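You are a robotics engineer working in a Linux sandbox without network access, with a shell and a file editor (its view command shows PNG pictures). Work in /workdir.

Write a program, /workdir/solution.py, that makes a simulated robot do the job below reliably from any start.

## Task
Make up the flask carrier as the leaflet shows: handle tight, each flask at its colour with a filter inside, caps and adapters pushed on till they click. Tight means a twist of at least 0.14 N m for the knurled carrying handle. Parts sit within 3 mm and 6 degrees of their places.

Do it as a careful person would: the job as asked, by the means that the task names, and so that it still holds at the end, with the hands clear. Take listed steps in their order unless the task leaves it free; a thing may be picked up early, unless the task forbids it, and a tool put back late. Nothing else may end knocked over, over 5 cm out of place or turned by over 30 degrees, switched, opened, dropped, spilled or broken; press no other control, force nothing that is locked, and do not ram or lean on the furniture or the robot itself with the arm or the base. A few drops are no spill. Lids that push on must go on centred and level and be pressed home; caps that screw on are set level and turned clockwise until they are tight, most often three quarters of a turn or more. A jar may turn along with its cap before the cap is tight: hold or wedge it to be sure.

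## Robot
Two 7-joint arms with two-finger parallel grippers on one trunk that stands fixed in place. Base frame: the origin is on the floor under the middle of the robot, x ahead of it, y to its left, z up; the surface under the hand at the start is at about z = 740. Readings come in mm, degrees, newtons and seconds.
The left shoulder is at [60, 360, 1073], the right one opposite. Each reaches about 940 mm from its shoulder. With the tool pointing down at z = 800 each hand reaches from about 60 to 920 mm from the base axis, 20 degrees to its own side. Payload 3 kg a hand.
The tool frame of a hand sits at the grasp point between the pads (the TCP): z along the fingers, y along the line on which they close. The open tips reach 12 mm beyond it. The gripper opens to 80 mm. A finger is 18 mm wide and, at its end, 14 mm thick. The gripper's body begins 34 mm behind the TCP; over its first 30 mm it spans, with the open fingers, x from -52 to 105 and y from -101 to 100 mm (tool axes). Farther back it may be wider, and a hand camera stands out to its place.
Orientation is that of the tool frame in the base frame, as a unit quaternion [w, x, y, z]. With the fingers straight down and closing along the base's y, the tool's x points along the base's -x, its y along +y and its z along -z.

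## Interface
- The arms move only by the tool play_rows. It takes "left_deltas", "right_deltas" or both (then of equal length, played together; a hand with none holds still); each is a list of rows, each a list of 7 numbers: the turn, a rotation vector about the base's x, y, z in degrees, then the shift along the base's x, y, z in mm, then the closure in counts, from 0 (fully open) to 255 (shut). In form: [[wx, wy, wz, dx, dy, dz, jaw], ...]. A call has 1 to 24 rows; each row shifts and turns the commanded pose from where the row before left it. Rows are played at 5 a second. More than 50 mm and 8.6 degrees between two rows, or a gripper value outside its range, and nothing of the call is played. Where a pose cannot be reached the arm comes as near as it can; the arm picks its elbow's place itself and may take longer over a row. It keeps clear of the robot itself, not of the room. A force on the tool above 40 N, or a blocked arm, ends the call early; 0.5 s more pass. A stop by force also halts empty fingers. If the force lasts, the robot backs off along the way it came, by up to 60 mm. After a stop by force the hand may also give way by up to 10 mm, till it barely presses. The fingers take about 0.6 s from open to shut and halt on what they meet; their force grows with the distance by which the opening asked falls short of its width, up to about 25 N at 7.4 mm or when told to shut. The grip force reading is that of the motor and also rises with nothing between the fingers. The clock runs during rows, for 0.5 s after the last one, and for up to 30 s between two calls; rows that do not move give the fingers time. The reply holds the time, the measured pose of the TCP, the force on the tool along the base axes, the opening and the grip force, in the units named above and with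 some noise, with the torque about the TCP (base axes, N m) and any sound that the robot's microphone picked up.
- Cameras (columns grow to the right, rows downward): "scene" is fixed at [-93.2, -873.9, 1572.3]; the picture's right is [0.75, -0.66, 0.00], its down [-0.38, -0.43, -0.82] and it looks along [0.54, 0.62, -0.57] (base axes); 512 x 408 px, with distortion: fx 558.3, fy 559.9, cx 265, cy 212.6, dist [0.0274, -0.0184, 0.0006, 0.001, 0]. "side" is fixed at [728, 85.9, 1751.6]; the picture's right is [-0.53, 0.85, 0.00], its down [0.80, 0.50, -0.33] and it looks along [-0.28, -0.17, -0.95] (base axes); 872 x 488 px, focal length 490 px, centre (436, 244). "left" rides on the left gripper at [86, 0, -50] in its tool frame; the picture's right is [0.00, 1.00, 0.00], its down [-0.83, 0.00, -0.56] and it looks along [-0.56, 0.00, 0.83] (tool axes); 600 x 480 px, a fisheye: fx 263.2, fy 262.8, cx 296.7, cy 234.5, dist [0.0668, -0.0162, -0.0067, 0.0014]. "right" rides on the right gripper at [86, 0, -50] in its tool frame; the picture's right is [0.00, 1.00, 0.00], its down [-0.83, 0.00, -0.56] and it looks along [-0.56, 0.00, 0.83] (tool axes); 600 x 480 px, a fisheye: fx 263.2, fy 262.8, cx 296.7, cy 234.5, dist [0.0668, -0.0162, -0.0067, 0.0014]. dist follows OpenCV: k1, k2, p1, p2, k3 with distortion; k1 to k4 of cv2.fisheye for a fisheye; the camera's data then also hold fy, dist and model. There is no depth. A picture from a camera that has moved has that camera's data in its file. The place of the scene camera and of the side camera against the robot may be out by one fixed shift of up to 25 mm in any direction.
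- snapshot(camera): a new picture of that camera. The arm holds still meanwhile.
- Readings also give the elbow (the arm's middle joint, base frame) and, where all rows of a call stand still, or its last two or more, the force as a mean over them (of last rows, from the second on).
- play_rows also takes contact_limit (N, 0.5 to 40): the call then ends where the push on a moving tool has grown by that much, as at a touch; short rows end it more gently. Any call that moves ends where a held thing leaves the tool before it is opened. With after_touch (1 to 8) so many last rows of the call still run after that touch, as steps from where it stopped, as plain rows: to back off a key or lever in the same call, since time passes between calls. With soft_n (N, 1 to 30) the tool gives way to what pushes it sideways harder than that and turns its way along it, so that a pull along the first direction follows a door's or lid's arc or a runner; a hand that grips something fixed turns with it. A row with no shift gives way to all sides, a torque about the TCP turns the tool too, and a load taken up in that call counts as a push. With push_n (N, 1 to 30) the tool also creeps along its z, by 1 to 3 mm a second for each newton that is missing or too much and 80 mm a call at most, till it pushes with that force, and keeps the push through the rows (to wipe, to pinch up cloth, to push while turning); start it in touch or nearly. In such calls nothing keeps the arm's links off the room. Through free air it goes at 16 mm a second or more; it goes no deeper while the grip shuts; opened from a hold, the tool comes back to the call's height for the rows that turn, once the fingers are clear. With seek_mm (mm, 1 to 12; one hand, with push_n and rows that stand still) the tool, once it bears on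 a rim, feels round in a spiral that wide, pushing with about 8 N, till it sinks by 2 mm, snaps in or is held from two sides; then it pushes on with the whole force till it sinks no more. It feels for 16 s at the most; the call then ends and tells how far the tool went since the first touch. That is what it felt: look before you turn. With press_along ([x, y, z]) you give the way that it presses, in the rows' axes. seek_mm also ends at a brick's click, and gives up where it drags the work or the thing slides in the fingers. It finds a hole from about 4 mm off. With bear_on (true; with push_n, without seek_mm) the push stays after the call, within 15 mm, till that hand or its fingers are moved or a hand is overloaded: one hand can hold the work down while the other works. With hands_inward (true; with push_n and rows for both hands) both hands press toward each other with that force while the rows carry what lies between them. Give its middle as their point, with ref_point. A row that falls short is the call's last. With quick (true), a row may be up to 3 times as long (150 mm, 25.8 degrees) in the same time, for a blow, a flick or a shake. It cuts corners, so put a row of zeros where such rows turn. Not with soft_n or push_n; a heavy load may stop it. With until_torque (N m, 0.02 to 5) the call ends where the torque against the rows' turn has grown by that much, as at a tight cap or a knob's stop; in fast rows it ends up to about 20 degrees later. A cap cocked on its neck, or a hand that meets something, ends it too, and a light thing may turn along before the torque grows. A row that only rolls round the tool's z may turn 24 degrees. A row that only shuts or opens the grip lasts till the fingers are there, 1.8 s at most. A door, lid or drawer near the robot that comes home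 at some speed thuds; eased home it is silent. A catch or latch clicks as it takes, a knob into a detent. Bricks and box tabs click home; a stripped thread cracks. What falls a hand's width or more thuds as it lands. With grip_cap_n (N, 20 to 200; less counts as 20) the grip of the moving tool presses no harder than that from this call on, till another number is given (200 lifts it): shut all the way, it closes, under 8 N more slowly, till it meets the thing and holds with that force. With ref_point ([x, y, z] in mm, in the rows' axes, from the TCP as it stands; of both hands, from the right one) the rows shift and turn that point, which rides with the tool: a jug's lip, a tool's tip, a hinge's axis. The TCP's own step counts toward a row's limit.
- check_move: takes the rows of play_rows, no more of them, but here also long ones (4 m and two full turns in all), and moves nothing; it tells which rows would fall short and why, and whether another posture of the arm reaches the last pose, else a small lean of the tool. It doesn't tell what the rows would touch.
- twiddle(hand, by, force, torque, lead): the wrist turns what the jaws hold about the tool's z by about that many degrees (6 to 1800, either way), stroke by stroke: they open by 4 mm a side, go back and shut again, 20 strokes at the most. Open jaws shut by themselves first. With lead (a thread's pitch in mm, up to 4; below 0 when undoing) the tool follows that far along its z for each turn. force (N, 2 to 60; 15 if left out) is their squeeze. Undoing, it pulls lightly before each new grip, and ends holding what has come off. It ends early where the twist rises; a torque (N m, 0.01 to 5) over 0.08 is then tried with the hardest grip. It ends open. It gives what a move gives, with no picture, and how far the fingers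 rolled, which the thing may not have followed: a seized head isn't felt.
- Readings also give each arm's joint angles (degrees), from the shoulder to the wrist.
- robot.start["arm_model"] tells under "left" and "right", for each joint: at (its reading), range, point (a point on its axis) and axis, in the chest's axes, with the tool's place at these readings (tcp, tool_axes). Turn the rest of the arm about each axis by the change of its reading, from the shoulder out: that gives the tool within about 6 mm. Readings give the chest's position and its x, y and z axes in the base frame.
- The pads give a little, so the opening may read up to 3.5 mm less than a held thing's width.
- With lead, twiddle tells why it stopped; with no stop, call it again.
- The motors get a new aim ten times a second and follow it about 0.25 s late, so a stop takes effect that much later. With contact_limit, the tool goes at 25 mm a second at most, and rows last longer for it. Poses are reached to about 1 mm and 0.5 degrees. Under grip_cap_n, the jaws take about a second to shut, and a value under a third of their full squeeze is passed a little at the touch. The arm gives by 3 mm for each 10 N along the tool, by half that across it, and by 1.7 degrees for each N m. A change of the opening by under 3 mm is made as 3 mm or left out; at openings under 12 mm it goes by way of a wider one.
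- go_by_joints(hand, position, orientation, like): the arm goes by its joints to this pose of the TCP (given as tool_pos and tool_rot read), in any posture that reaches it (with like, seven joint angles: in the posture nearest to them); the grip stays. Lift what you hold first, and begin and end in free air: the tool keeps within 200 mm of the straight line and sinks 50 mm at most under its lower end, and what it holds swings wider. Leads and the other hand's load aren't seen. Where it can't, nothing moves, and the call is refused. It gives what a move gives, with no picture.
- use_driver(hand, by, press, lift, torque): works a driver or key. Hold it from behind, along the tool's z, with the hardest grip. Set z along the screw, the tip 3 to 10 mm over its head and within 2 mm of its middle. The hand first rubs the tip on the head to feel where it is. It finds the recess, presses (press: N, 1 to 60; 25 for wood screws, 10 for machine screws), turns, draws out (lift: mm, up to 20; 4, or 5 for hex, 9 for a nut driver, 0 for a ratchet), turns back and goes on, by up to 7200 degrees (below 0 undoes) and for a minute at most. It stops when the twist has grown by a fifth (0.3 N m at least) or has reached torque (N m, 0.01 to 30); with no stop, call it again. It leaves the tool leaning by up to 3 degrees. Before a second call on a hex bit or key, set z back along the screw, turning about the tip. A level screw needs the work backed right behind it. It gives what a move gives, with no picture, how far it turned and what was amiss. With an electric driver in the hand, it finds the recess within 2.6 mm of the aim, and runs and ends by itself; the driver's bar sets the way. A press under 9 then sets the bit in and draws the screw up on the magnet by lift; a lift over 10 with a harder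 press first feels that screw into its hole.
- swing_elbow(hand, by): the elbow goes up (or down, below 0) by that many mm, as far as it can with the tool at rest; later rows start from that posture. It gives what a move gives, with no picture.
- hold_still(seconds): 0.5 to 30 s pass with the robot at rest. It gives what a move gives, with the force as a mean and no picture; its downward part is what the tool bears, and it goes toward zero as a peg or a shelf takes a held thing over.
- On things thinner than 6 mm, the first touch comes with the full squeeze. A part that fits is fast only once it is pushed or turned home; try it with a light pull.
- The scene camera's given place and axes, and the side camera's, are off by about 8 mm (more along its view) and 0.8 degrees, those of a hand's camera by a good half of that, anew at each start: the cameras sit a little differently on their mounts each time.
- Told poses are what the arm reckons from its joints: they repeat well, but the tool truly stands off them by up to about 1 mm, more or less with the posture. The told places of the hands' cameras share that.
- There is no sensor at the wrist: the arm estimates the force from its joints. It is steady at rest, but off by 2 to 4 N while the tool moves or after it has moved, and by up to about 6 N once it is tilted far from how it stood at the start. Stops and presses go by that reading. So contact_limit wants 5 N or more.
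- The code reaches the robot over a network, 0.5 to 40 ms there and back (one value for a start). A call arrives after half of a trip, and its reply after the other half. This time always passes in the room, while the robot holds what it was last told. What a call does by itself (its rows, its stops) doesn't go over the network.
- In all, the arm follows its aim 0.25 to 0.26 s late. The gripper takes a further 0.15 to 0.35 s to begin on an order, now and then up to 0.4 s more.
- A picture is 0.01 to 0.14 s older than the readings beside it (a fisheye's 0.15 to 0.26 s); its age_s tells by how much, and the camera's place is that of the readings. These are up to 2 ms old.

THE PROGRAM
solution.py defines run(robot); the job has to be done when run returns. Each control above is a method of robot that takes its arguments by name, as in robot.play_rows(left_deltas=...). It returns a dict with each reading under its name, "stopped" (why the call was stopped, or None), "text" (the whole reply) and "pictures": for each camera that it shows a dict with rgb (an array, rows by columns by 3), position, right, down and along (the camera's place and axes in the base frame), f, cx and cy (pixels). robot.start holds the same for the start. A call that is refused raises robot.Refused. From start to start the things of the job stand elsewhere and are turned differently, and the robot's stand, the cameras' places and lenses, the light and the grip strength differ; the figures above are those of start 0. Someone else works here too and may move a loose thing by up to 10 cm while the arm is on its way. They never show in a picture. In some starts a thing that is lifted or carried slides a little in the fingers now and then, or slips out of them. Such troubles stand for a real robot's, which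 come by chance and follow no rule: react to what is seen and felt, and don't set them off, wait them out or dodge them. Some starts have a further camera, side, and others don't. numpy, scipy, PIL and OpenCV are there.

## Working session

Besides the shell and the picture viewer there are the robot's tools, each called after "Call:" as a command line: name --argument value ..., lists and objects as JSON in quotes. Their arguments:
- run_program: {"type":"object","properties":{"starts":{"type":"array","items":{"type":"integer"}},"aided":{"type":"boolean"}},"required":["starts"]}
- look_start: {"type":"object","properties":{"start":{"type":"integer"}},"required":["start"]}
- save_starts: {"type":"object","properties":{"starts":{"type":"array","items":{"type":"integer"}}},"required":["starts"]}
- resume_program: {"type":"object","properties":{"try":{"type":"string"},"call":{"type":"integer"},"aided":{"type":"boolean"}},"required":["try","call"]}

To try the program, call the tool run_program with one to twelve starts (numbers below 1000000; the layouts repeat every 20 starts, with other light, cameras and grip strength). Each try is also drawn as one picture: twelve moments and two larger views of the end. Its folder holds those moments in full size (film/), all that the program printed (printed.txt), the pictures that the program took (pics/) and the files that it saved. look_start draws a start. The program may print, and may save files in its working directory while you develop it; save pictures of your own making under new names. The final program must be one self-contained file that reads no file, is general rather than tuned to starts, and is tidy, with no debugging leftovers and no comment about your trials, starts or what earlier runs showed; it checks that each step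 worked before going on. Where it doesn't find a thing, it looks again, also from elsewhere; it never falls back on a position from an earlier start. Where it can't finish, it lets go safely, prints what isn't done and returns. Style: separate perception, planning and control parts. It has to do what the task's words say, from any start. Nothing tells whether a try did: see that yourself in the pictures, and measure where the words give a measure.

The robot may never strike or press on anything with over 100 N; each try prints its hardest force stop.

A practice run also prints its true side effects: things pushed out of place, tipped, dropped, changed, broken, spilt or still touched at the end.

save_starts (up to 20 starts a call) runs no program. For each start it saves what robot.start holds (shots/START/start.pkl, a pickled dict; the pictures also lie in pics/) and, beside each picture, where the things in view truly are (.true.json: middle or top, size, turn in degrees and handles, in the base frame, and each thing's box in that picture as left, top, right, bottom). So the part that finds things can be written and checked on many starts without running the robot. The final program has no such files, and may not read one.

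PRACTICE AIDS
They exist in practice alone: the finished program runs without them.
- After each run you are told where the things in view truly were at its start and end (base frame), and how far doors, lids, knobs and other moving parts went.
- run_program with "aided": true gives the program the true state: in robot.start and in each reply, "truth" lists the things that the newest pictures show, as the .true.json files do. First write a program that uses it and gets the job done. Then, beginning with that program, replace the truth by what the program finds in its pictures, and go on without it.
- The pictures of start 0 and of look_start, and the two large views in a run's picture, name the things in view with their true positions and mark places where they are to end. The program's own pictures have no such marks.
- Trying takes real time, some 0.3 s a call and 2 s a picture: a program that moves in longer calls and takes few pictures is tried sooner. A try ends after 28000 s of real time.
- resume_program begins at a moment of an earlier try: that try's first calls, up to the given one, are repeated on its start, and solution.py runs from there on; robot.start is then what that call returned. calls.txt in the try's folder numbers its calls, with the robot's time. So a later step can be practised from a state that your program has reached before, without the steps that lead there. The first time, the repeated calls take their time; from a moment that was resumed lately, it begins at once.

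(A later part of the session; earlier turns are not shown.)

```bash
cd /workdir; cat src/a_*.py src/b_*.py
```

```text
"""Makes up the flask carrier: handle, flasks, filters, caps and adapters, in the leaflet's order.

Lengths are in mm, angles in degrees, forces in N. A pose is a 4 x 4 matrix in the base frame.
The file has five parts: geometry and models, perception, planning, control, and the job itself.
"""
import contextlib
import heapq
import itertools
from dataclasses import dataclass

import cv2
import numpy as np
from scipy.optimize import linprog
from scipy.spatial import cKDTree
from scipy.spatial.transform import Rotation, Slerp

# ======================================================================================
# Geometry
# ======================================================================================

X, Y, Z = np.eye(3)
DOWN = np.diag([-1.0, 1.0, -1.0])  # the tool pointing down, with its camera toward the robot


def unit(v):
    return v / (np.linalg.norm(v, axis=-1, keepdims=True) + 1e-12)


def turn(axis, degrees):
    return cv2.Rodrigues(np.asarray(axis, float) * np.radians(degrees))[0]


def rotation_vector(R):
    return Rotation.from_matrix(R).as_rotvec(degrees=True)


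def angle_between(a, b):
    return np.degrees(np.arctan2(np.linalg.norm(np.cross(a, b), axis=-1), np.sum(a * b, axis=-1)))


def swing(a, b):
    """The least rotation that takes direction a to direction b."""
    return turn(unit(np.cross(a, b)), angle_between(a, b))


def heading(v):
    return np.degrees(np.arctan2(v[..., 1], v[..., 0]))


def wrap(degrees, middle=0.0):
    return (degrees - middle + 180) % 360 - 180 + middle


def pose(position=(0, 0, 0), R=np.eye(3)):
    T = np.eye(4)
    T[:3, :3], T[:3, 3] = R, position
    return T


def inverse(T):
    return np.linalg.inv(T)


def rigid(T):
    """The true pose that is nearest to a slightly stretched one."""
    left, _, right = np.linalg.svd(T[:3, :3])
    return pose(T[:3, 3], left @ right)


def apply(T, points):
    return points @ T[:3, :3].T + T[:3, 3]


def shifted(T, by):
    return pose(T[:3, 3] + by, T[:3, :3])


def close(A, B, mm, degrees):
    return np.linalg.norm(A[:3, 3] - B[:3, 3]) < mm and np.linalg.norm(rotation_vector(A[:3, :3] @ B[:3, :3].T)) < degrees


def twist(step):
    """The pose given by a shift (first three numbers) and a rotation vector (last three)."""
    return pose(step[:3], turn(step[3:], 1.0))


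def spread(start, end, spacing):
    """Evenly spread points between two ends, each in the middle of its stretch."""
    count = max(1, round(float(np.linalg.norm(end - start)) / spacing))
    return start + (np.arange(count)[:, None] + 0.5) / count * (end - start)


def spokes(axis, radius, spacing):
    """Unit vectors round an axis whose ends lie about so far apart on a circle of this radius."""
    count = max(8, round(2 * np.pi * radius / spacing))
    angles = (np.arange(count)[:, None] + 0.5) * 2 * np.pi / count
    first = unit(np.cross(axis, X if abs(axis[0]) < 0.9 else Y))
    return np.cos(angles) * first + np.sin(angles) * np.cross(axis, first)


def grid(low, high, spacing):
    """All points of a regular grid that fills a rectangle."""
    axes = [np.arange(a, b + spacing / 2, spacing) for a, b in zip(low, high)]
    return np.stack(np.meshgrid(*axes, indexing="ij"), -1).reshape(-1, len(axes))


# ======================================================================================
# Models of the things and of the hand
# ======================================================================================

TABLE_Z = 740.0
SHEET = 6.0  # thickness of the mat and of the tray
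COLOURS = ("red", "blue", "yellow", "green")
WELL_X = dict(zip(COLOURS, (-108.0, -48.0, 48.0, 108.0)))  # along the carrier


class Rod:
    """A cylinder from a to b. Rims says which of its ends show as edges."""

    def __init__(self, a, b, radius, finish=None, rims=(True, True)):
        self.a, self.b = (np.array(p, float) if np.ndim(p) else p * Z for p in (a, b))
        self.radius, self.finish, self.rims = radius, finish, rims
        self.axis, self.length = unit(self.b - self.a), np.linalg.norm(self.b - self.a)

    def creases(self, spacing):
        return [Ring(end, self.radius, self.axis).creases(spacing)[0]
                for end, shown in zip((self.a, self.b), self.rims) if shown]

    def outline(self, eye, spacing, streaks):
        """The two lines along which the sight from the eye grazes the wall."""
        middle = spread(self.a, self.b, spacing)
        toward = eye - self.a - (eye - self.a) @ self.axis * self.axis
        cosine = self.radius / max(np.linalg.norm(toward), self.radius)
        front, side = unit(toward) * cosine, np.cross(self.axis, unit(toward)) * np.sqrt(1 - cosine ** 2)
        along = np.broadcast_to(self.axis, middle.shape)
        lines = [front - side, front + side]
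        if streaks and self.finish == "polished":
            lines += [unit(unit(toward) + across * side) for across in (-0.6, 0, 0.6)]
        return [(middle + self.radius * line, along) for line in lines]

    def skin(self, spacing):
        out = spokes(self.axis, self.radius, spacing)
        wall = spread(self.a, self.b, spacing)[:, None] + self.radius * out
        ends = [end + r * spokes(self.axis, r, spacing) for end in (self.a, self.b)
                for r in np.arange(self.radius, 1, -spacing)]
        return np.vstack([wall.reshape(-1, 3)] + ends)

    def holds(self, points):
        along = (points - self.a) @ self.axis
        off_axis = np.linalg.norm(points - self.a - along[:, None] * self.axis, axis=1)
        return (along > 0) & (along < self.length) & (off_axis < self.radius)

    def hides(self, eye, points, inset):
        """Whether the rod, made smaller by the inset, lies between the eye and each point."""
        ray, origin = points - eye, eye - self.a
        ray_z, origin_z = ray @ self.axis + 1e-9, origin @ self.axis
        a = np.sum(ray * ray, axis=1) - ray_z ** 2 + 1e-9
        b = ray @ origin - ray_z * origin_z
        square = b * b - a * (origin @ origin - origin_z ** 2 - (self.radius - inset) ** 2)
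        root = np.sqrt(np.maximum(square, 0))
        ends = (inset - origin_z) / ray_z, (self.length - inset - origin_z) / ray_z
        enter = np.maximum(np.maximum((-b - root) / a, np.minimum(*ends)), 0)
        leave = np.minimum(np.minimum((-b + root) / a, np.maximum(*ends)), 1)
        return enter < leave


class Box:
    """A box along the axes of its thing. Of its edges, those round the top are looked for."""

    finish = None

    def __init__(self, xs, ys, zs):
        self.low, self.high = np.sort(np.array([xs, ys, zs], float), axis=1).T

    def creases(self, spacing):
        (x0, y0, _), (x1, y1, z) = self.low, self.high
        corners = np.array([[x0, y0, z], [x1, y0, z], [x1, y1, z], [x0, y1, z]])
        sides = [(spread(a, b, 2 * spacing), unit(b - a)) for a, b in zip(corners, np.roll(corners, -1, 0))]
        return [(points, np.broadcast_to(along, points.shape)) for points, along in sides]

    def outline(self, eye, spacing, streaks):
        return []

    def skin(self, spacing):
        axes = [np.linspace(a, b, int((b - a) / spacing) + 2) for a, b in zip(self.low, self.high)]
        points = np.stack(np.meshgrid(*axes), -1).reshape(-1, 3)
        return points[((points == self.low) | (points == self.high)).any(axis=1)]

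    def holds(self, points):
        return ((points > self.low) & (points < self.high)).all(axis=1)

    def hides(self, eye, points, inset):
        ray = points - eye + 1e-9
        first, second = (self.low + inset - eye) / ray, (self.high - inset - eye) / ray
        enter = np.maximum(np.minimum(first, second).max(axis=1), 0)
        return enter < np.minimum(np.maximum(first, second).min(axis=1), 1)


class Ring:
    """A circular edge on a surface: the rim of a hole or the border of a colour."""

    def __init__(self, centre, radius, axis=Z):
        self.centre = np.array(centre, float) if np.ndim(centre) else centre * Z
        self.radius, self.axis = radius, axis

    def creases(self, spacing):
        out = spokes(self.axis, self.radius, spacing)
        return [(self.centre + self.radius * out, np.cross(self.axis, out))]


class Shape:
    """A rigid thing in its own frame: solids, rings on them, and marks of colour as (paint, points)."""

    def __init__(self, solids, rings=(), marks=(), spacing=3.0):
        self.solids, self.marks, self.spacing = solids, marks, spacing
        self.creases = [edge for item in (*solids, *rings) for edge in item.creases(spacing)]
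        self.skin = np.vstack([s.skin(1.5 * spacing) for s in solids])
        self.middle = (self.skin.min(axis=0) + self.skin.max(axis=0)) / 2
        self.reach = np.linalg.norm(self.skin - self.middle, axis=1).max()

    def hides(self, eye, points, inset=0.3):
        hidden = np.zeros(len(points), bool)
        for solid in self.solids:
            if solid.finish != "glass":
                hidden |= solid.hides(eye, points, inset)
        return hidden

    def contour(self, eye, streaks=False):
        """Points on the edges that the eye sees, and the edges' directions there.

        Streaks adds the lines of light and dark that run along polished tubes.
        """
        edges = self.creases + [edge for s in self.solids for edge in s.outline(eye, self.spacing, streaks)]
        points, directions = (np.vstack(column) for column in zip(*edges))
        seen = ~self.hides(eye, points)
        return points[seen], directions[seen]


def band(paint, radius, heights, x=0.0):
    """A mark of colour: circles of one radius at some heights."""
    return paint, np.vstack([(x, 0, z) + radius * spokes(Z, radius, 10.0) for z in heights])


def flask_shape(colour):
    return Shape([Rod(0, 48, 19.8, "glass", (False, False)), Rod(48, 73, 20),
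                  Rod(73, 86, 19.8, "glass", (False, False)), Rod(93, 106, 15.5, "glass", (False, True))],
                 [Ring(106, 14)], [band(colour, 20, (54, 60, 66))])


KNEE, LEAN = 47 * Z, turn(X, -45) @ Z  # an adapter rises from its tip to the knee, then leans toward its y


def adapter_shape():
    path = [0 * Z, KNEE - 9 * Z, KNEE + 9 * LEAN, KNEE + 45.3 * LEAN]
    tube = [Rod(a, b, 6, "polished", (i == 0, False)) for i, (a, b) in enumerate(zip(path, path[1:]))]
    wall = np.vstack([spread(rod.a, rod.b, 7.0) + 6 * side for rod in tube for side in spokes(rod.axis, 6, 5.0)])
    return Shape(tube + [Rod(path[-1], KNEE + 48.5 * LEAN, 9.7, "polished")], marks=[("warm", wall)], spacing=2.5)


CARRIER = Shape([Box((-142, 142), (-33.2, 33.2), (0, 36))],
                [Ring((x, 0, 36.3), r) for x in WELL_X.values() for r in (21.5, 26.5)] + [Ring(36, 5.2)],
                [band("pale " + colour, 24.5, [36.3], x) for colour, x in WELL_X.items()], spacing=4.0)
ADAPTER_HOLES = [np.array((x, y, SHEET)) for x in (11.0, 73.0) for y in (-42.0, 42.0)]  # their floors, on the tray
HANDLE_HOLE = np.array((112.0, 0.0, 12.0))
TRAY = Shape([Box((-133, 133), (-73.5, 73.5), (0, SHEET)), Box((-7, 127), (-60, 60), (SHEET, 26))],
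             [Ring(hole + 20 * Z, 7) for hole in ADAPTER_HOLES], spacing=3.5)
MAT = Shape([Box((-134, 134), (-79, 79), (0, SHEET))],
            marks=[("mat", grid((-120, -70, SHEET), (120, 70, SHEET), 35.0))], spacing=4.0)
LEAFLET = Shape([Box((0, 297), (-210, 210), (-3, 0))], marks=[("warm", grid((15, -195, 0), (150, 195, 0), 26.0))],
                spacing=6.0)
HANDLE = Shape([Rod(0, 14, 3.8), Rod(14, 18, 7.8), Rod(18, 123, 4.8, None, (False, False)),
                Rod(123, 143.5, 12.8), Rod(125, 141.5, 14.5, None, (False, False))],
               marks=[band("black", 14.5, (128, 138)), band("black", 8, [143.5])])
FLASKS = {colour: flask_shape(colour) for colour in COLOURS}
FILTER = Shape([Rod(0.2, 7, 12.2, None, (True, False)), Rod(7, 15, 15)], [Ring(15, 10.4)],
               [band("white", 13, [15]), band("white", 13, [7])], spacing=2.5)
CAP = Shape([Rod(0, 26.5, 23.6), Rod(26.5, 45.3, 11.6)], [Ring(45.3, 6.8)],
            [band("brown", 23.6, (8, 20)), band("brown", 18, [26.5]), band("brown", 11.6, [37])])
ADAPTER = adapter_shape()
FLANGE = Shape(ADAPTER.solids[-1:], spacing=1.5)
END_FOR_END = pose(KNEE) @ pose(R=turn(unit(LEAN - Z), 180)) @ pose(-KNEE)  # only the flange tells these two apart
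HAND_BODY = [Box((-22, 22), (-102, 102), (-45, -34)), Box((-31, 31), (-102, 102), (-100, -45)),
             Box((-52, -30), (-20, 20), (-88, -44)), Box((25, 80), (-14, 14), (-102, -68)),
             Box((-48, 48), (-55, 55), (-260, -97)), Box((-30, 30), (-95, -55), (-152, -97))]
HAND_CAMERA = Box((72, 112), (-22, 22), (-90, -48))
HAND_CAMERA_AT = np.array([86.0, 0.0, -50.0])


def pad_edges(opening, half=8.85, back=-5.5, tip=9.2, thick=8.4):
    """Points on the crisp edges of the two black pads, and their directions, in the tool frame."""
    lines = np.array([[(half, 1, tip), (half, thick + 2, tip)], [(-half, 0, back), (-half, thick - 1, back)],
                      [(half, thick, back + 1), (half, thick, tip - 1)],
                      [(1 - half, thick, back), (half - 1, thick, back)]]) + opening / 2 * Y
    lines = np.vstack([lines, lines * (1, -1, 1)])
    points = np.linspace(lines[:, 0], lines[:, 1], 10, axis=1)
    return points.reshape(-1, 3), np.repeat(unit(lines[:, 1] - lines[:, 0]), 10, axis=0)


def fingers(opening):
    """Both fingers as boxes in the tool frame."""
    steps = ((9, 0, 14, (-9, 12)), (10, 2, 20, (-20, -9)), (10.5, 6, 27, (-36, -20)))
    return [Box((-half, half), (side * (opening / 2 + inner), side * (opening / 2 + outer)), zs)
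            for half, inner, outer, zs in steps for side in (-1, 1)]


def yaws(step, low=0, high=360):
    return [turn(Z, angle) for angle in np.arange(low, high, step)]


def lying(tilt, step):
    return [R @ turn(Y, tilt) for R in yaws(step)]


@dataclass(frozen=True, eq=False)
class Grip:
    """A way to pinch a part round one of its axes. Tilt 0 takes it from above, 90 from the side."""
    point: np.ndarray  # on that axis, between the pads
    axis: np.ndarray
    width: float
    tilt: float
    cost: float
    spins: tuple = tuple(range(0, 360, 15))  # round the axis; at 0 the fingers close along the part's x
    depth: float = 0.0  # how far beyond the TCP the point lies
    plays: tuple = (18, 12, 7)  # by how much the fingers may open wider than the part
    squares: bool = False  # the pads span a bend of the part, so that it cannot roll between them

    def tools(self, T=np.eye(4)):
        """The tool's poses on a part at this pose. Where there are several spins, x is taken to point upward."""
        frame = T[:3, :3] @ swing(Z, self.axis)
        start = heading(frame[2] if abs(frame[2, 2]) < 0.998 else frame[0]) if len(self.spins) > 1 else 0.0
        turns = [frame @ turn(Z, start + spin + 90) @ turn(Y, -self.tilt) @ DOWN for spin in self.spins]
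        return [pose(apply(T, self.point) - self.depth * R[:, 2], R) for R in turns]


@dataclass(frozen=True, eq=False)
class Press(Grip):
    """The shut fingertips, set from above on a lying part to slide it along the bench."""
    radius: float = 0.0  # of the part at the point

    def tools(self, T=np.eye(4)):
        return super().tools(pose(apply(T, self.point) - self.point + (self.radius + 1.5 + tip_drop(self.tilt)) * Z))


def tip_drop(tilt):
    """How far below the TCP the fingertips end."""
    return 12 * np.cos(np.radians(tilt)) + 9 * abs(np.sin(np.radians(tilt)))


def top_grips(floor, width, tilts, **options):
    """Grips from above whose fingertips end at the height of the floor."""
    return [Grip((floor + tip_drop(tilt)) * Z, Z, width, tilt, cost, **options) for tilt, cost in tilts.items()]


def adapter_grips(floor, leans):
    """Grips on an adapter's upright end that lean away from its flange. With a tilt below 0 the camera is over the flange."""
    return [grip for lean, cost in leans.items() for tilts, spin in (({lean: cost}, 0), ({-lean: cost + 3}, 180))
            for grip in top_grips(floor, 12.0, tilts, spins=(spin,), squares=lean < 30)]


def side_grips(point, axis, width, cost, tilts=(90, 70, 110, -90, -70, -110), depths=(0, 4, 6, 7.5)):
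    """Grips across an axis. With a tilt above 0 the hand's camera is on the side of the axis's start."""
    rolls = tuple(base + roll for base in (90, 270) for roll in range(-30, 31, 10))
    return [Grip(point, axis, width, tilt, cost + depth / 2 + abs(abs(tilt) - 90) / 8, rolls, depth)
            for tilt in tilts for depth in depths]


def presses(point, radius, cost):
    return [Press(point, Z, 0.0, tilt, cost + abs(tilt) / 10, tuple(range(0, 360, 20)), plays=(1,), radius=radius)
            for tilt in (0, 15, -15, 30, -30)]


@dataclass(frozen=True, eq=False)
class Kind:
    """A sort of part: how it looks and lies, how it may be held, and how it sits on the carrier."""
    name: str
    shape: Shape
    sure: float  # the quality from which it counts as seen
    rests: list  # groups of orientations in which it lies as a rule, the likeliest first
    tumbles: list  # the orientations that it may have after a fall or a push
    seating_grips: list  # with these it can be put in its place
    passing_grips: list  # these leave room for the other hand to take it in a seating grip
    moving_grips: list  # with these it can only be moved into the open
    seat: float  # height of its origin over the bench when in place
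    entry: float  # how far above that it first meets what takes it
    fastening: str  # "rests", "clicks" or "screws"
    spare: float = 0.0  # it is let go this far above its seat
    soft: bool = False  # it goes oval between the pads
    presses: list = ()  # with these it can be slid out of a place that is too narrow for a grip

    @property
    def grips(self):
        return self.seating_grips + self.passing_grips + self.moving_grips


LEANS = {0: 0.0, 12: 0.6, -12: 0.8, 25: 1.5, -25: 2.0, 35: 3.0, -35: 4.0, 45: 5.0, -45: 6.0}
UPRIGHT = [np.eye(3)]
ANY_TILT = [R for tilt in range(20, 170, 20) for R in lying(tilt, 18)] + [DOWN]
ANY_ROLL = [R @ turn(Y, tilt) @ roll @ turn(X, 22.5) for R in yaws(15, 0, 180) for tilt in range(54, 127, 18) for roll in yaws(30)]
HANDLE_KIND = Kind("handle", HANDLE, 0.24, [lying(86, 6)], ANY_TILT, top_grips(120, 29.5, {0: 0.0}),
                   side_grips(85 * Z, Z, 9.5, 1) + side_grips(60 * Z, Z, 9.5, 2),
                   side_grips(132 * Z, Z, 29.5, 1), 22.0, 14.0, "screws",
                   presses=presses(90 * Z, 4.8, 0) + presses(55 * Z, 4.8, 1) + presses(132 * Z, 14.5, 1))
FLASK_KINDS = {colour: Kind(colour + " flask", shape, 0.22, [UPRIGHT, lying(90, 10)], ANY_TILT, top_grips(94, 30.5, LEANS),
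                            side_grips(45 * Z, Z, 39.5, 1) + side_grips(25 * Z, Z, 39.5, 2),
                            side_grips(70 * Z, Z, 39.5, 1), 8.0, 28.0, "rests", 0.5)
               for colour, shape in FLASKS.items()}
FILTER_KIND = Kind("filter", FILTER, 0.38, [UPRIGHT, lying(90, 20)], ANY_TILT,
                   top_grips(5.5, 29.0, {0: 0.0, 12: 1.5, -12: 1.5, 25: 3.0, -25: 3.0, 45: 6.0, -45: 6.0})
                   + top_grips(9.0, 29.0, {0: 8.0, 25: 10.0}),
                   side_grips(9 * Z, Z, 29.0, 1) + [Grip(1 * Z, Z, 28.0, 180, 1.0)], [], 106.5, 7.5, "rests", 2.5)
CAP_KIND = Kind("cap", CAP, 0.25, [UPRIGHT, lying(90, 15)], ANY_TILT, top_grips(28, 23.0, LEANS),
                side_grips(12 * Z, Z, 47.0, 1), side_grips(37 * Z, Z, 23.0, 1), 100.0, 21.5, "clicks", soft=True)
ADAPTER_KIND = Kind("adapter", ADAPTER, 0.22, [lying(90, 12) + lying(-90, 12)], ANY_ROLL,
                    adapter_grips(29, {25: 0.0, 15: 1.0, 35: 4.0, 45: 6.0}) + adapter_grips(38, {3: 4.0}),
                    side_grips(12 * Z, Z, 12.0, 0, (90, 110)) + side_grips(6 * Z, Z, 12.0, 2, (90, 110)),
                    side_grips(28 * Z, Z, 12.0, 0) + side_grips(12 * Z, Z, 12.0, 2, (-90,))
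                    + side_grips(KNEE + 18 * LEAN, LEAN, 12.0, 0) + side_grips(KNEE + 32 * LEAN, LEAN, 12.0, 1),
                    126.0, 20.0, "clicks",
                    presses=presses(KNEE + 2 * (LEAN - Z), 6.0, 0) + presses(25 * Z, 6.0, 2) + presses(KNEE + 22 * LEAN, 6.0, 2))


def toppled(shape, T, surface):
    """The pose at which a shape comes to rest from a given one. Surface gives the height of what is under some points."""
    for most in np.geomspace(14, 0.7, 14):
        points = apply(T, shape.skin)
        centre = points.mean(axis=0)
        levers = np.radians(points - centre)
        rises = np.column_stack([np.ones(len(points)), levers[:, 1], -levers[:, 0]])
        step = linprog([1, 0, 0], -rises, points[:, 2] - surface(points), bounds=[(None, None)] + [(-most, most)] * 2).x
        T = pose(centre + step[0] * Z, turn((*step[1:], 0), 1.0)) @ pose(-centre) @ T
    return T


def resting_on(shape, R, place):
    """The pose at which a shape, turned as given, lies on a level surface with its middle over a place on it."""
    return pose(place - (R @ shape.middle) * (1, 1, 0) - (shape.skin @ R[2]).min() * Z, R)


@dataclass(eq=False)
class Thing:
    shape: Shape
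    pose: np.ndarray
    kind: Kind = None
    in_hole: bool = False  # it stands in one of the holes of the tray's block

    @property
    def middle(self):
        return apply(self.pose, self.shape.middle)

    @property
    def skin(self):
        return apply(self.pose, self.shape.skin)

    @property
    def tilt(self):
        return angle_between(self.pose[:3, 2], Z)

    @property
    def sure(self):
        """The quality from which a loose part counts as seen; less is needed where it has but one way to stand."""
        return self.kind.sure * (0.6 if self.in_hole else 1.0)

    def holds(self, points):
        local = apply(inverse(self.pose), points)
        return np.any([solid.holds(local) for solid in self.shape.solids], axis=0)
```

```bash
cd /workdir; cat src/g_*.py
```

```text
# ======================================================================================
# The job
# ======================================================================================

STEPS = ([(HANDLE_KIND, None)] + [(FLASK_KINDS[colour], colour) for colour in COLOURS]
         + [(kind, colour) for kind in (FILTER_KIND, CAP_KIND, ADAPTER_KIND) for colour in COLOURS])
ATTEMPTS, ADJUSTMENTS = 16, 3  # for each step
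INSPECTIONS = 3
OVERVIEW = pose((520, 0, 1010), DOWN)
PARKED = {side: pose((400, 520 * sign, 1080), DOWN) for side, sign in SIDES.items()}


def step_name(kind, colour):
    return f"{kind.name} at {colour}" if colour else kind.name


class Job:
    def __init__(self, robot):
        self.link = Link(robot)
        self.arms = {side: Arm(self.link, side) for side in SIDES}
        self.scene = Scene()
        self.planner = Planner(self.scene, self.arms)
        self.last_seen = {}  # by kind: where a part of it was when it went missing
        self.fastened, self.done = set(), set()  # the steps whose part is home, and those checked by eye too
        self.doubts = 0  # how often something has gone amiss with the part in the hand
        self.carrier_checked = False  # whether the carrier has been sought anew since that part was taken
        self.vain_searches = 0  # of the whole bench, in this step

    # ---- getting about

    def go(self, arm, end, opening=None):
        """Takes a hand along a clear way to a pose, and gives it an opening on the way."""
        def way():
            return next(filter(arm.can_follow, self.planner.routes(arm.side, end, opening)), None)
        if not (legs := way()):
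            arm.unwind(shifted(PARKED[arm.side], 50 * Z))
            if not (legs := way()):
                self.planner.shunned.append(end)
                raise NoWay(f"no clear way for the {arm.side} hand")
        try:
            if opening and len(legs) > 1 and opening > arm.opening + 5:
                arm.follow(legs[:2])
                legs = legs[2:]
            if opening:
                arm.set_jaws(opening)
            arm.follow(legs)
        except Bump:
            self.planner.shunned.append(end)
            arm.creep(shifted(arm.pose, 60 * Z))
            raise

    def park(self, arm):
        if not close(arm.pose, PARKED[arm.side], 10, 10):
            self.go(arm, PARKED[arm.side])

    def travel(self, arm, end, opening=None):
        """Takes a hand to a pose, with the other arm out of the way."""
        self.park(self.arms[other(arm.side)])
        self.go(arm, end, opening)

    def look_at(self, arm, target, distance, angles, lowest=0.0):
        """Views of a point from those of some directions, each a yaw and a slant, that the arm can take up."""
        self.park(self.arms[other(arm.side)])
        views = []
        for yaw, slant in angles:
            tool = self.planner.viewpoint(arm.side, target, distance, yaw, slant, lowest)
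            if tool is not None:
                with contextlib.suppress(NoWay):
                    self.go(arm, tool, None if arm.part else 80.0)
                    views.append(arm.look())
        return views

    def arm_near(self, point):
        return self.arms["left" if point[1] > 0 else "right"]

    # ---- finding things

    def survey(self):
        """Finds the carrier, how each camera sits on its hand, and the things on either side of the carrier."""
        scene, start = self.scene, self.link.readings
        first = {side: View(arm.camera, start["pictures"][side], arm.pose, arm.opening) for side, arm in self.arms.items()}
        for side, sign in (("right", -1), ("left", 1)):
            arm = self.arms[side]
            self.travel(arm, OVERVIEW)
            overview = arm.look()
            find_pads(arm.camera, [overview, first[side]])
            balance_colours(overview)
            self.locate_carrier(arm, [overview])
            centre = scene.carrier.pose[:3, 3]
            scene.leaflet = scene.leaflet or scene.find_fixture(
                LEAFLET, [R @ turn(Y, -60) for R in yaws(5, -25, 26)],
                centre[:2] + np.array([[170, -160], [430, 160]]), [overview], 0.25)
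            views = self.look_at(arm, scene.carrier.middle, 290, [(-70 * sign, 30)], 950)
            aside = np.array([centre[0] + 10, 0.8 * centre[1] + 270 * sign, TABLE_Z])
            views += self.look_at(arm, aside, 320, [(0, 25), (0, 0), (-80 * sign, 30)], 950)
            scene.move_carrier(calibrate(arm.camera, [overview] + views, scene.carrier.pose))
            self.take_stock(arm, views[-3:] + [overview], aside)
        for kind in dict(STEPS):
            self.search(kind, thorough=False)

    def take_stock(self, arm, views, spot):
        """Finds the tray with its parts, or else the mat with its own, round a spot, and looks along its borders."""
        scene, middles = self.scene, round_about(spot, 130)
        tray = None if scene.tray else scene.find_fixture(TRAY, yaws(2.5, -20, 21), middles, views, 0.33)
        if tray:
            scene.tray, kinds = tray, (HANDLE_KIND, ADAPTER_KIND, FILTER_KIND)
        else:
            scene.mat = scene.mat or scene.find_fixture(MAT, yaws(2.5, -20, 21), middles, views, 0.12)
            kinds = (*FLASK_KINDS.values(), CAP_KIND)
        home = (tray or scene.mat).pose if tray or scene.mat else pose(spot)
        for corner in ((110, 85, 0), (110, -85, 0), (-110, -85, 0), (-110, 85, 0)):
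            views = views + self.look_at(arm, apply(home, np.array(corner)), 265, [(0, 10)], 930)
        for kind in kinds:
            scene.discover(kind, views, round_about(home[:3, 3], 210), self.unused(kind))

    def locate_carrier(self, arm, views):
        """Finds the carrier in these views, or else in new ones from above the middle of the bench."""
        spots = grid((480, -150, TABLE_Z), (680, 150, TABLE_Z), 150.0)
        for spot in [None, *spots]:
            views = views if spot is None else self.look_at(arm, spot, 340, [(0, 15)], 1000)
            if views and self.scene.find_carrier(views, np.array([[380, -230], [780, 230]]), yaws(4)):
                return
        raise Setback("the carrier was not found")

    def unused(self, kind):
        """How many parts of a kind should be lying loose."""
        open_steps = [step for step in STEPS if step[0] is kind and step not in self.scene.seated]
        return len(open_steps) - sum(bool(arm.part) and arm.part.kind is kind for arm in self.arms.values())

    def search(self, kind, thorough):
        """Looks for the missing parts of a kind: where one was last seen, then at other spots of the bench."""
        scene = self.scene
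        home = (scene.mat if kind is CAP_KIND or kind in FLASK_KINDS.values() else scene.tray) or scene.carrier
        start = self.last_seen.get(kind, home.middle)
        spots = [start + offset for offset in ((0, 0, 0), (130, 0, 0), (-130, 0, 0))]
        if thorough:
            spots += sorted(grid((370, -440, 0), (770, 360, 0), 200.0), key=lambda spot: np.linalg.norm((spot - start)[:2]))
        for spot in spots:
            if len(scene.loose_of(kind)) >= self.unused(kind):
                return
            spot = np.array([*np.clip(spot[:2], *BENCH), TABLE_Z])
            arm = self.arm_near(spot)
            views = self.look_at(arm, spot, 270, [(0, 5), (-70 * SIDES[arm.side], 30), (40 * SIDES[arm.side], 30)], 930)
            if len(views) > 1:
                scene.discover(kind, views, round_about(spot, 140), self.unused(kind), 0.7 ** self.vain_searches)

    def lose(self, thing):
        """Notes that a part is no longer where it was."""
        self.last_seen[thing.kind] = thing.middle
        if thing in self.scene.loose:
            self.scene.loose.remove(thing)

    # ---- handling parts

    def choose(self, kind, seatable):
        """The loose part of a kind that is easiest to bring on, with the grasp for it."""
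        self.search(kind, thorough=not self.scene.loose_of(kind))
        things = self.scene.loose_of(kind)
        options = [(thing, grasp) for thing in things if (grasp := self.planner.plan(thing, seatable))]
        if options:
            return min(options, key=lambda option: option[1].cost)
        for thing in things:
            self.lose(thing)
        self.vain_searches += not things
        raise Setback("no way to take it was found" if things else "it was not found")

    def approach(self, kind, colour):
        """Chooses a loose part, and looks at it from close by. Gives it, with the grasp at whose standoff the hand is."""
        seatable = self.planner.seatable(kind, colour)
        thing, grasp = self.choose(kind, seatable)
        arm, views = self.arms[grasp.side], []
        if thing.tilt > 10:
            facing = heading(-grasp.tool[:3, 0])
            views = self.look_at(arm, thing.middle, 170, [(facing - 70 * np.sign(facing), 30)])
        for _ in range(3):
            self.travel(arm, backed(grasp.tool, STANDOFF), grasp.opening)
            views = views[:1] + [arm.look()]
            if not self.scene.confirm(thing, views):
                self.lose(thing)
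                raise Setback("it is no longer where it was seen")
            grasp = self.planner.plan(thing, seatable, [arm.side], arm.pose)
            if grasp is None:
                raise Setback("it lies otherwise than it seemed to")
            if close(backed(grasp.tool, STANDOFF), arm.pose, 12, 8):
                break
        else:
            self.travel(arm, backed(grasp.tool, STANDOFF), grasp.opening)
        return thing, grasp

    def pick(self, thing, grasp):
        """Takes a loose part and lifts it."""
        arm, self.doubts, self.carrier_checked = self.arms[grasp.side], 0, False
        self.lose(thing)
        try:
            arm.take(thing, grasp)
            out = shifted(arm.pose, 24 * (thing.pose[:3, 2] if thing.in_hole else Z))
            thing.in_hole = False
            arm.follow([[out, shifted(out, 30 * Z)]], 14.0)
        except Setback:
            self.planner.shunned.append(grasp.tool)
            raise

    def slide_out(self, thing, grasp):
        """Slides a loose part to where it can be gripped, and finds it there."""
        steps = self.planner.sliding(grasp.side, thing, grasp.tool)
        steps = self.planner.loosening(grasp.side, thing, grasp.tool) if steps is None else steps
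        self.planner.shunned.append(grasp.tool)
        way = self.arms[grasp.side].slide(grasp.tool, steps)
        thing.pose = shifted(thing.pose, way)
        self.lose(thing)

    def check_hold(self, arm, *views):
        """Corrects how the part sits in a hand by that hand's view, and maybe the other's. Gives by how much."""
        before = arm.part.skin
        self.scene.confirm_held(arm.part, arm.grip, *views)
        arm.held = inverse(arm.pose) @ arm.part.pose
        return np.linalg.norm(arm.part.skin - before, axis=1).max()

    def seating(self, arm, colour, present=None):
        """The tool pose at which the held part is in its place, or None if it is held in the wrong way for that."""
        kind = arm.part.kind
        found = arm.grip in kind.seating_grips and self.planner.seating(arm.side, kind, colour, arm.held, arm.grip.width, present)
        return found[1] if found else None

    def line_up(self, arm, colour, shown):
        """Brings the held part just over its place, looking at both on the way. Gives how deep below the seat lies.

        One view alone corrects the hold by a little only. More calls for showing the part, unless it has just been shown.
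        """
        scene, part = self.scene, arm.part
        support, tool = scene.support(part.kind, colour), self.seating(arm, colour)
        if tool is None:
            raise Setback("it has shifted in the hand")
        self.travel(arm, shifted(tool, (part.kind.entry + 45) * Z))
        for rise in (part.kind.entry + 12, part.kind.entry + 6):
            view, held = arm.look(), arm.held
            unsure = self.check_hold(arm, view) > 4
            if unsure:
                arm.held, part.pose = held, arm.pose @ held
            if not scene.confirm_carrier(view, [part]) and not self.carrier_checked:
                self.carrier_checked = True
                arm.move(shifted(arm.pose, 60 * Z))
                self.locate_carrier(arm, self.look_at(arm, scene.carrier.middle, 340, [(0, 15)], 1000))
                raise Setback("the carrier had to be sought anew")
            if support is not scene.carrier:
                scene.confirm_support(support, view, part)
            tool = self.seating(arm, colour, arm.pose)
            if tool is None or (unsure and not shown):
                arm.move(shifted(arm.pose, 40 * Z))
                raise Setback("it has shifted in the hand")
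            if arm.creep(shifted(tool, rise * Z)) > 3:
                arm.move(shifted(arm.pose, 40 * Z))
                raise Setback("something is in the way")
        arm.settle(shifted(tool, rise * Z))
        return arm.pose[2, 3] - tool[2, 3]

    def push_home(self, arm, colour, depth, extra_force=0.0):
        """Lowers the held part onto its seat and fastens it there. Gives at what height over the seat it has failed, or 0."""
        kind = arm.part.kind
        lowest, force, slack = {"rests": (kind.spare, 5.0, 2.5), "clicks": (-5.0, 20.0 + extra_force, 6.0),
                                "screws": (2.0, 3.5, 7.5)}[kind.fastening]
        height, clicked, load = arm.lower(depth, kind.entry, lowest, force)
        if not clicked and (height > max(lowest, 0) + slack or (height < -4 and load < 4)):
            return height
        if clicked or kind.fastening == "rests" or (kind.fastening == "screws" and arm.screw_down()):
            self.fastened.add((kind, colour))
        return 0.0

    def leave(self, arm, part, colour, height=0.0):
        """Lets go of a part at some height over its seat, and checks that it is there, sits rightly and is fast."""
        scene, step = self.scene, (part.kind, colour)
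        arm.let_go(arm.grip.width + 9)
        expected = part.pose = shifted(scene.goal(*step), height * Z)
        scene.seated[step] = part
        arm.move(backed(arm.pose, STANDOFF))
        views = [arm.look()]
        seen = scene.confirm_seated(part, views)
        if seen < PLAIN or scene.flaw(part, colour, 0.6):
            facing = heading(-arm.pose[:3, 0])
            views += self.look_at(arm, part.middle, 150, [(facing - side * np.sign(facing), 35) for side in (55, 110)])
            part.pose = expected
            seen = scene.confirm_seated(part, views)
        if seen < FAINT and (part.kind.fastening == "rests" or step not in self.fastened):
            self.fastened.discard(step)
            del scene.seated[step]
            raise Setback("it is not in its place")
        flaw = scene.flaw(part, colour) if step in self.fastened else "it is not fast yet"
        if flaw:
            raise Setback(flaw)
        self.done.add(step)

    def seat(self, arm, colour):
        """Puts the held part in its place. After a mishap, both cameras first look at how it is held.

        A push fit that sticks part way in is left there, to be taken anew: lifting it would pull out the flask.
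        A part that slips just over its place is first sought there.
        """
        shown = self.doubts and self.show(arm, dict.fromkeys(arm.part.kind.passing_grips, 0.0))
        if shown:
            helper = self.arms[other(arm.side)]
            helper.move(backed(helper.pose, 50))
        part, kind = arm.part, arm.part.kind
        try:
            depth = self.line_up(arm, colour, shown)
            hover, height = arm.pose, self.push_home(arm, colour, depth)
        except Slip:
            if np.linalg.norm((part.pose - self.scene.goal(kind, colour))[:2, 3]) < 15:
                self.leave(arm, part, colour, 0.0 if kind.fastening == "rests" else 0.6 * kind.entry)
            raise
        if height and not (kind.fastening == "clicks" and 0 < height < kind.entry - 5):
            arm.move(shifted(arm.pose, (hover[2, 3] + 10 - arm.pose[2, 3]) * Z), 10.0)
            raise Setback(f"it stuck {height:.0f} mm above its seat" if height > 0 else "it met nothing")
        self.leave(arm, part, colour, height)

    def adjust(self, kind, colour):
        """Takes a seated part anew, sets it straight and, unless it is fast, pushes or turns it home."""
        part = self.scene.seated[kind, colour]
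        grasp = self.planner.retaking(part, colour)
        if grasp is None:
            raise Setback("no way to take it again was found")
        arm = self.arms[grasp.side]
        self.travel(arm, backed(grasp.tool, STANDOFF), grasp.opening)
        self.scene.confirm_seated(part, [arm.look()])
        grasp = self.planner.retaking(part, colour, [arm.side], arm.pose) or grasp
        self.travel(arm, backed(grasp.tool, STANDOFF), grasp.opening)
        arm.take(part, grasp)
        height, loose = 0.0, kind.fastening == "rests"
        try:
            tool = self.seating(arm, colour, arm.pose)
            if tool is not None:
                depth = arm.pose[2, 3] - tool[2, 3] + 4.0 * loose
                arm.settle(shifted(tool, depth * Z))
                if loose or (kind, colour) not in self.fastened:
                    height = max(0.0, self.push_home(arm, colour, depth, extra_force=8.0))
        finally:
            self.leave(arm, part, colour, height)

    def show(self, giver, grips):
        """Holds the part out to the other hand, which comes close as if to take it in one of some grips (with costs).

        Both hands look at it. Gives the other hand's grasp, or None if there is no way to meet.
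        """
        part, taker = giver.part, self.arms[other(giver.side)]
        meeting = self.planner.handing(giver.side, part, giver.held, giver.grip, grips)
        if meeting is None:
            return None
        giving, grasp = meeting
        on_part = inverse(giving @ giver.held) @ grasp.tool
        self.travel(giver, giving)
        self.go(taker, backed(grasp.tool, STANDOFF + 50), grasp.opening)
        for back in (STANDOFF + 30, STANDOFF):
            taker.move(backed(part.pose @ on_part, back))
            self.check_hold(giver, giver.look(), taker.look())
        grasp.tool = part.pose @ on_part
        return grasp

    def hand_over(self, giver, grips):
        """Passes the held part to the other hand in one of some grips (with costs). False if there is no way to."""
        grasp, taker = self.show(giver, grips), self.arms[other(giver.side)]
        if grasp is None:
            return False
        try:
            taker.take(giver.part, grasp)
        except Setback:
            taker.move(backed(taker.pose, 50))
            raise
        giver.let_go(giver.grip.width + 30)
        giver.move(backed(giver.pose, STANDOFF))
        self.check_hold(taker, taker.look(), giver.look())
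        giver.move(backed(giver.pose, 50))
        return True

    def set_down(self, arm, seatable=None, anyhow=False):
        """Lays the held part down in the open; if seatable is given, so that it can go on. False if there is no way to."""
        tool = self.planner.setting_down(arm.side, arm.part, arm.held, arm.grip, seatable, anyhow)
        if tool is None:
            return False
        self.travel(arm, shifted(tool, 30 * Z))
        arm.creep(tool)
        part = arm.part
        arm.let_go(arm.grip.width + 18)
        part.pose = toppled(part.shape, part.pose, self.scene.surface)
        self.scene.loose.append(part)
        arm.move(backed(arm.pose, STANDOFF))
        return True

    def put_aside(self, arm):
        """Frees the hands of the held part, in the gentlest way that there is."""
        if self.set_down(arm):
            return
        if self.hand_over(arm, dict.fromkeys(arm.part.kind.passing_grips, 0.0)):
            arm = self.arms[other(arm.side)]
        if not (self.set_down(arm) or self.set_down(arm, anyhow=True)):
            raise Setback("no way to lay it down was found")

    def bring_on(self, arm, colour):
        """Seats the held part if its grip allows that, and else prepares a better grip."""
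        kind = arm.part.kind
        if self.doubts > 2:
            self.put_aside(arm)
        elif self.seating(arm, colour) is not None:
            self.seat(arm, colour)
        else:
            self.check_hold(arm, arm.look())
            seatable = self.planner.seatable(kind, colour)
            if not (self.hand_over(arm, seatable[other(arm.side)]) or self.set_down(arm, seatable)
                    or self.hand_over(arm, dict.fromkeys(kind.passing_grips, 0.0))):
                self.put_aside(arm)

    def attempt(self, kind, colour):
        """Takes a step a stage further."""
        if (kind, colour) in self.scene.seated:
            self.adjust(kind, colour)
            return
        arm = next((arm for arm in self.arms.values() if arm.part), None)
        if arm is None:
            thing, grasp = self.approach(kind, colour)
            if grasp.grip in kind.presses:
                self.slide_out(thing, grasp)
                return
            self.pick(thing, grasp)
            arm = self.arms[grasp.side]
        part = arm.part
        try:
            self.bring_on(arm, colour)
        except Setback:
            self.doubts += 1
            if not any(arm.part for arm in self.arms.values()) and part not in self.scene.things():
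                self.lose(part)
            raise

    def do_step(self, kind, colour):
        """Works on a step till it is done. A part that stays in doubt in its place is left for the report."""
        step, adjustments, self.vain_searches = (kind, colour), 0, 0
        self.planner.shunned.clear()
        for _ in range(ATTEMPTS):
            adjustments += step in self.scene.seated
            if step in self.done or adjustments > ADJUSTMENTS or self.vain_searches > 1:
                break
            try:
                self.attempt(kind, colour)
            except Setback as setback:
                print(f"{step_name(kind, colour)}: {setback}")
        if step not in self.scene.seated:
            raise Setback(f"the {step_name(kind, colour)} could not be put in place")

    def inspect(self):
        """Looks the adapters over, since one is easily turned by work beside it. Gives the steps that have come undone."""
        scene, undone = self.scene, []
        facing = heading(scene.carrier.pose[:3, 0]) % 180 - 90
        for colour in COLOURS:
            step, part = (ADAPTER_KIND, colour), scene.seated[ADAPTER_KIND, colour]
            arm = self.arm_near(part.middle)
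            if views := self.look_at(arm, part.middle, 180, [(facing, 35), (facing, 10)], 1000):
                if not scene.confirm_carrier(views[-1]):
                    self.locate_carrier(arm, views)
                flaw = scene.flaw(part, colour) if scene.confirm_seated(part, views) >= FAINT else "it is not in its place"
                if flaw:
                    print(f"{step_name(*step)}: {flaw}")
                    self.done.discard(step)
                    undone.append(step)
                elif step in self.fastened:
                    self.done.add(step)
        return undone

    def make_up(self):
        """Does all the steps in their order, and again those that the inspections at the end find undone."""
        self.survey()
        steps = STEPS
        for _ in range(INSPECTIONS):
            for step in steps:
                self.do_step(*step)
            if not (steps := self.inspect()):
                return

    def finish(self):
        """Lays down what is still held and takes both hands clear."""
        for action, arm in itertools.product((self.put_aside, self.park), self.arms.values()):
            try:
                if arm.part or action == self.park:
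                    action(arm)
            except Setback as setback:
                print(f"While taking the {arm.side} hand clear: {setback}")


def run(robot):
    job = Job(robot)
    try:
        job.make_up()
    except Setback as setback:
        print(f"Stopping: {setback}")
    job.finish()
    left = [step_name(*step) for step in STEPS if step not in job.done]
    print("Not done: " + ", ".join(left) if left else "The carrier is made up.")
```

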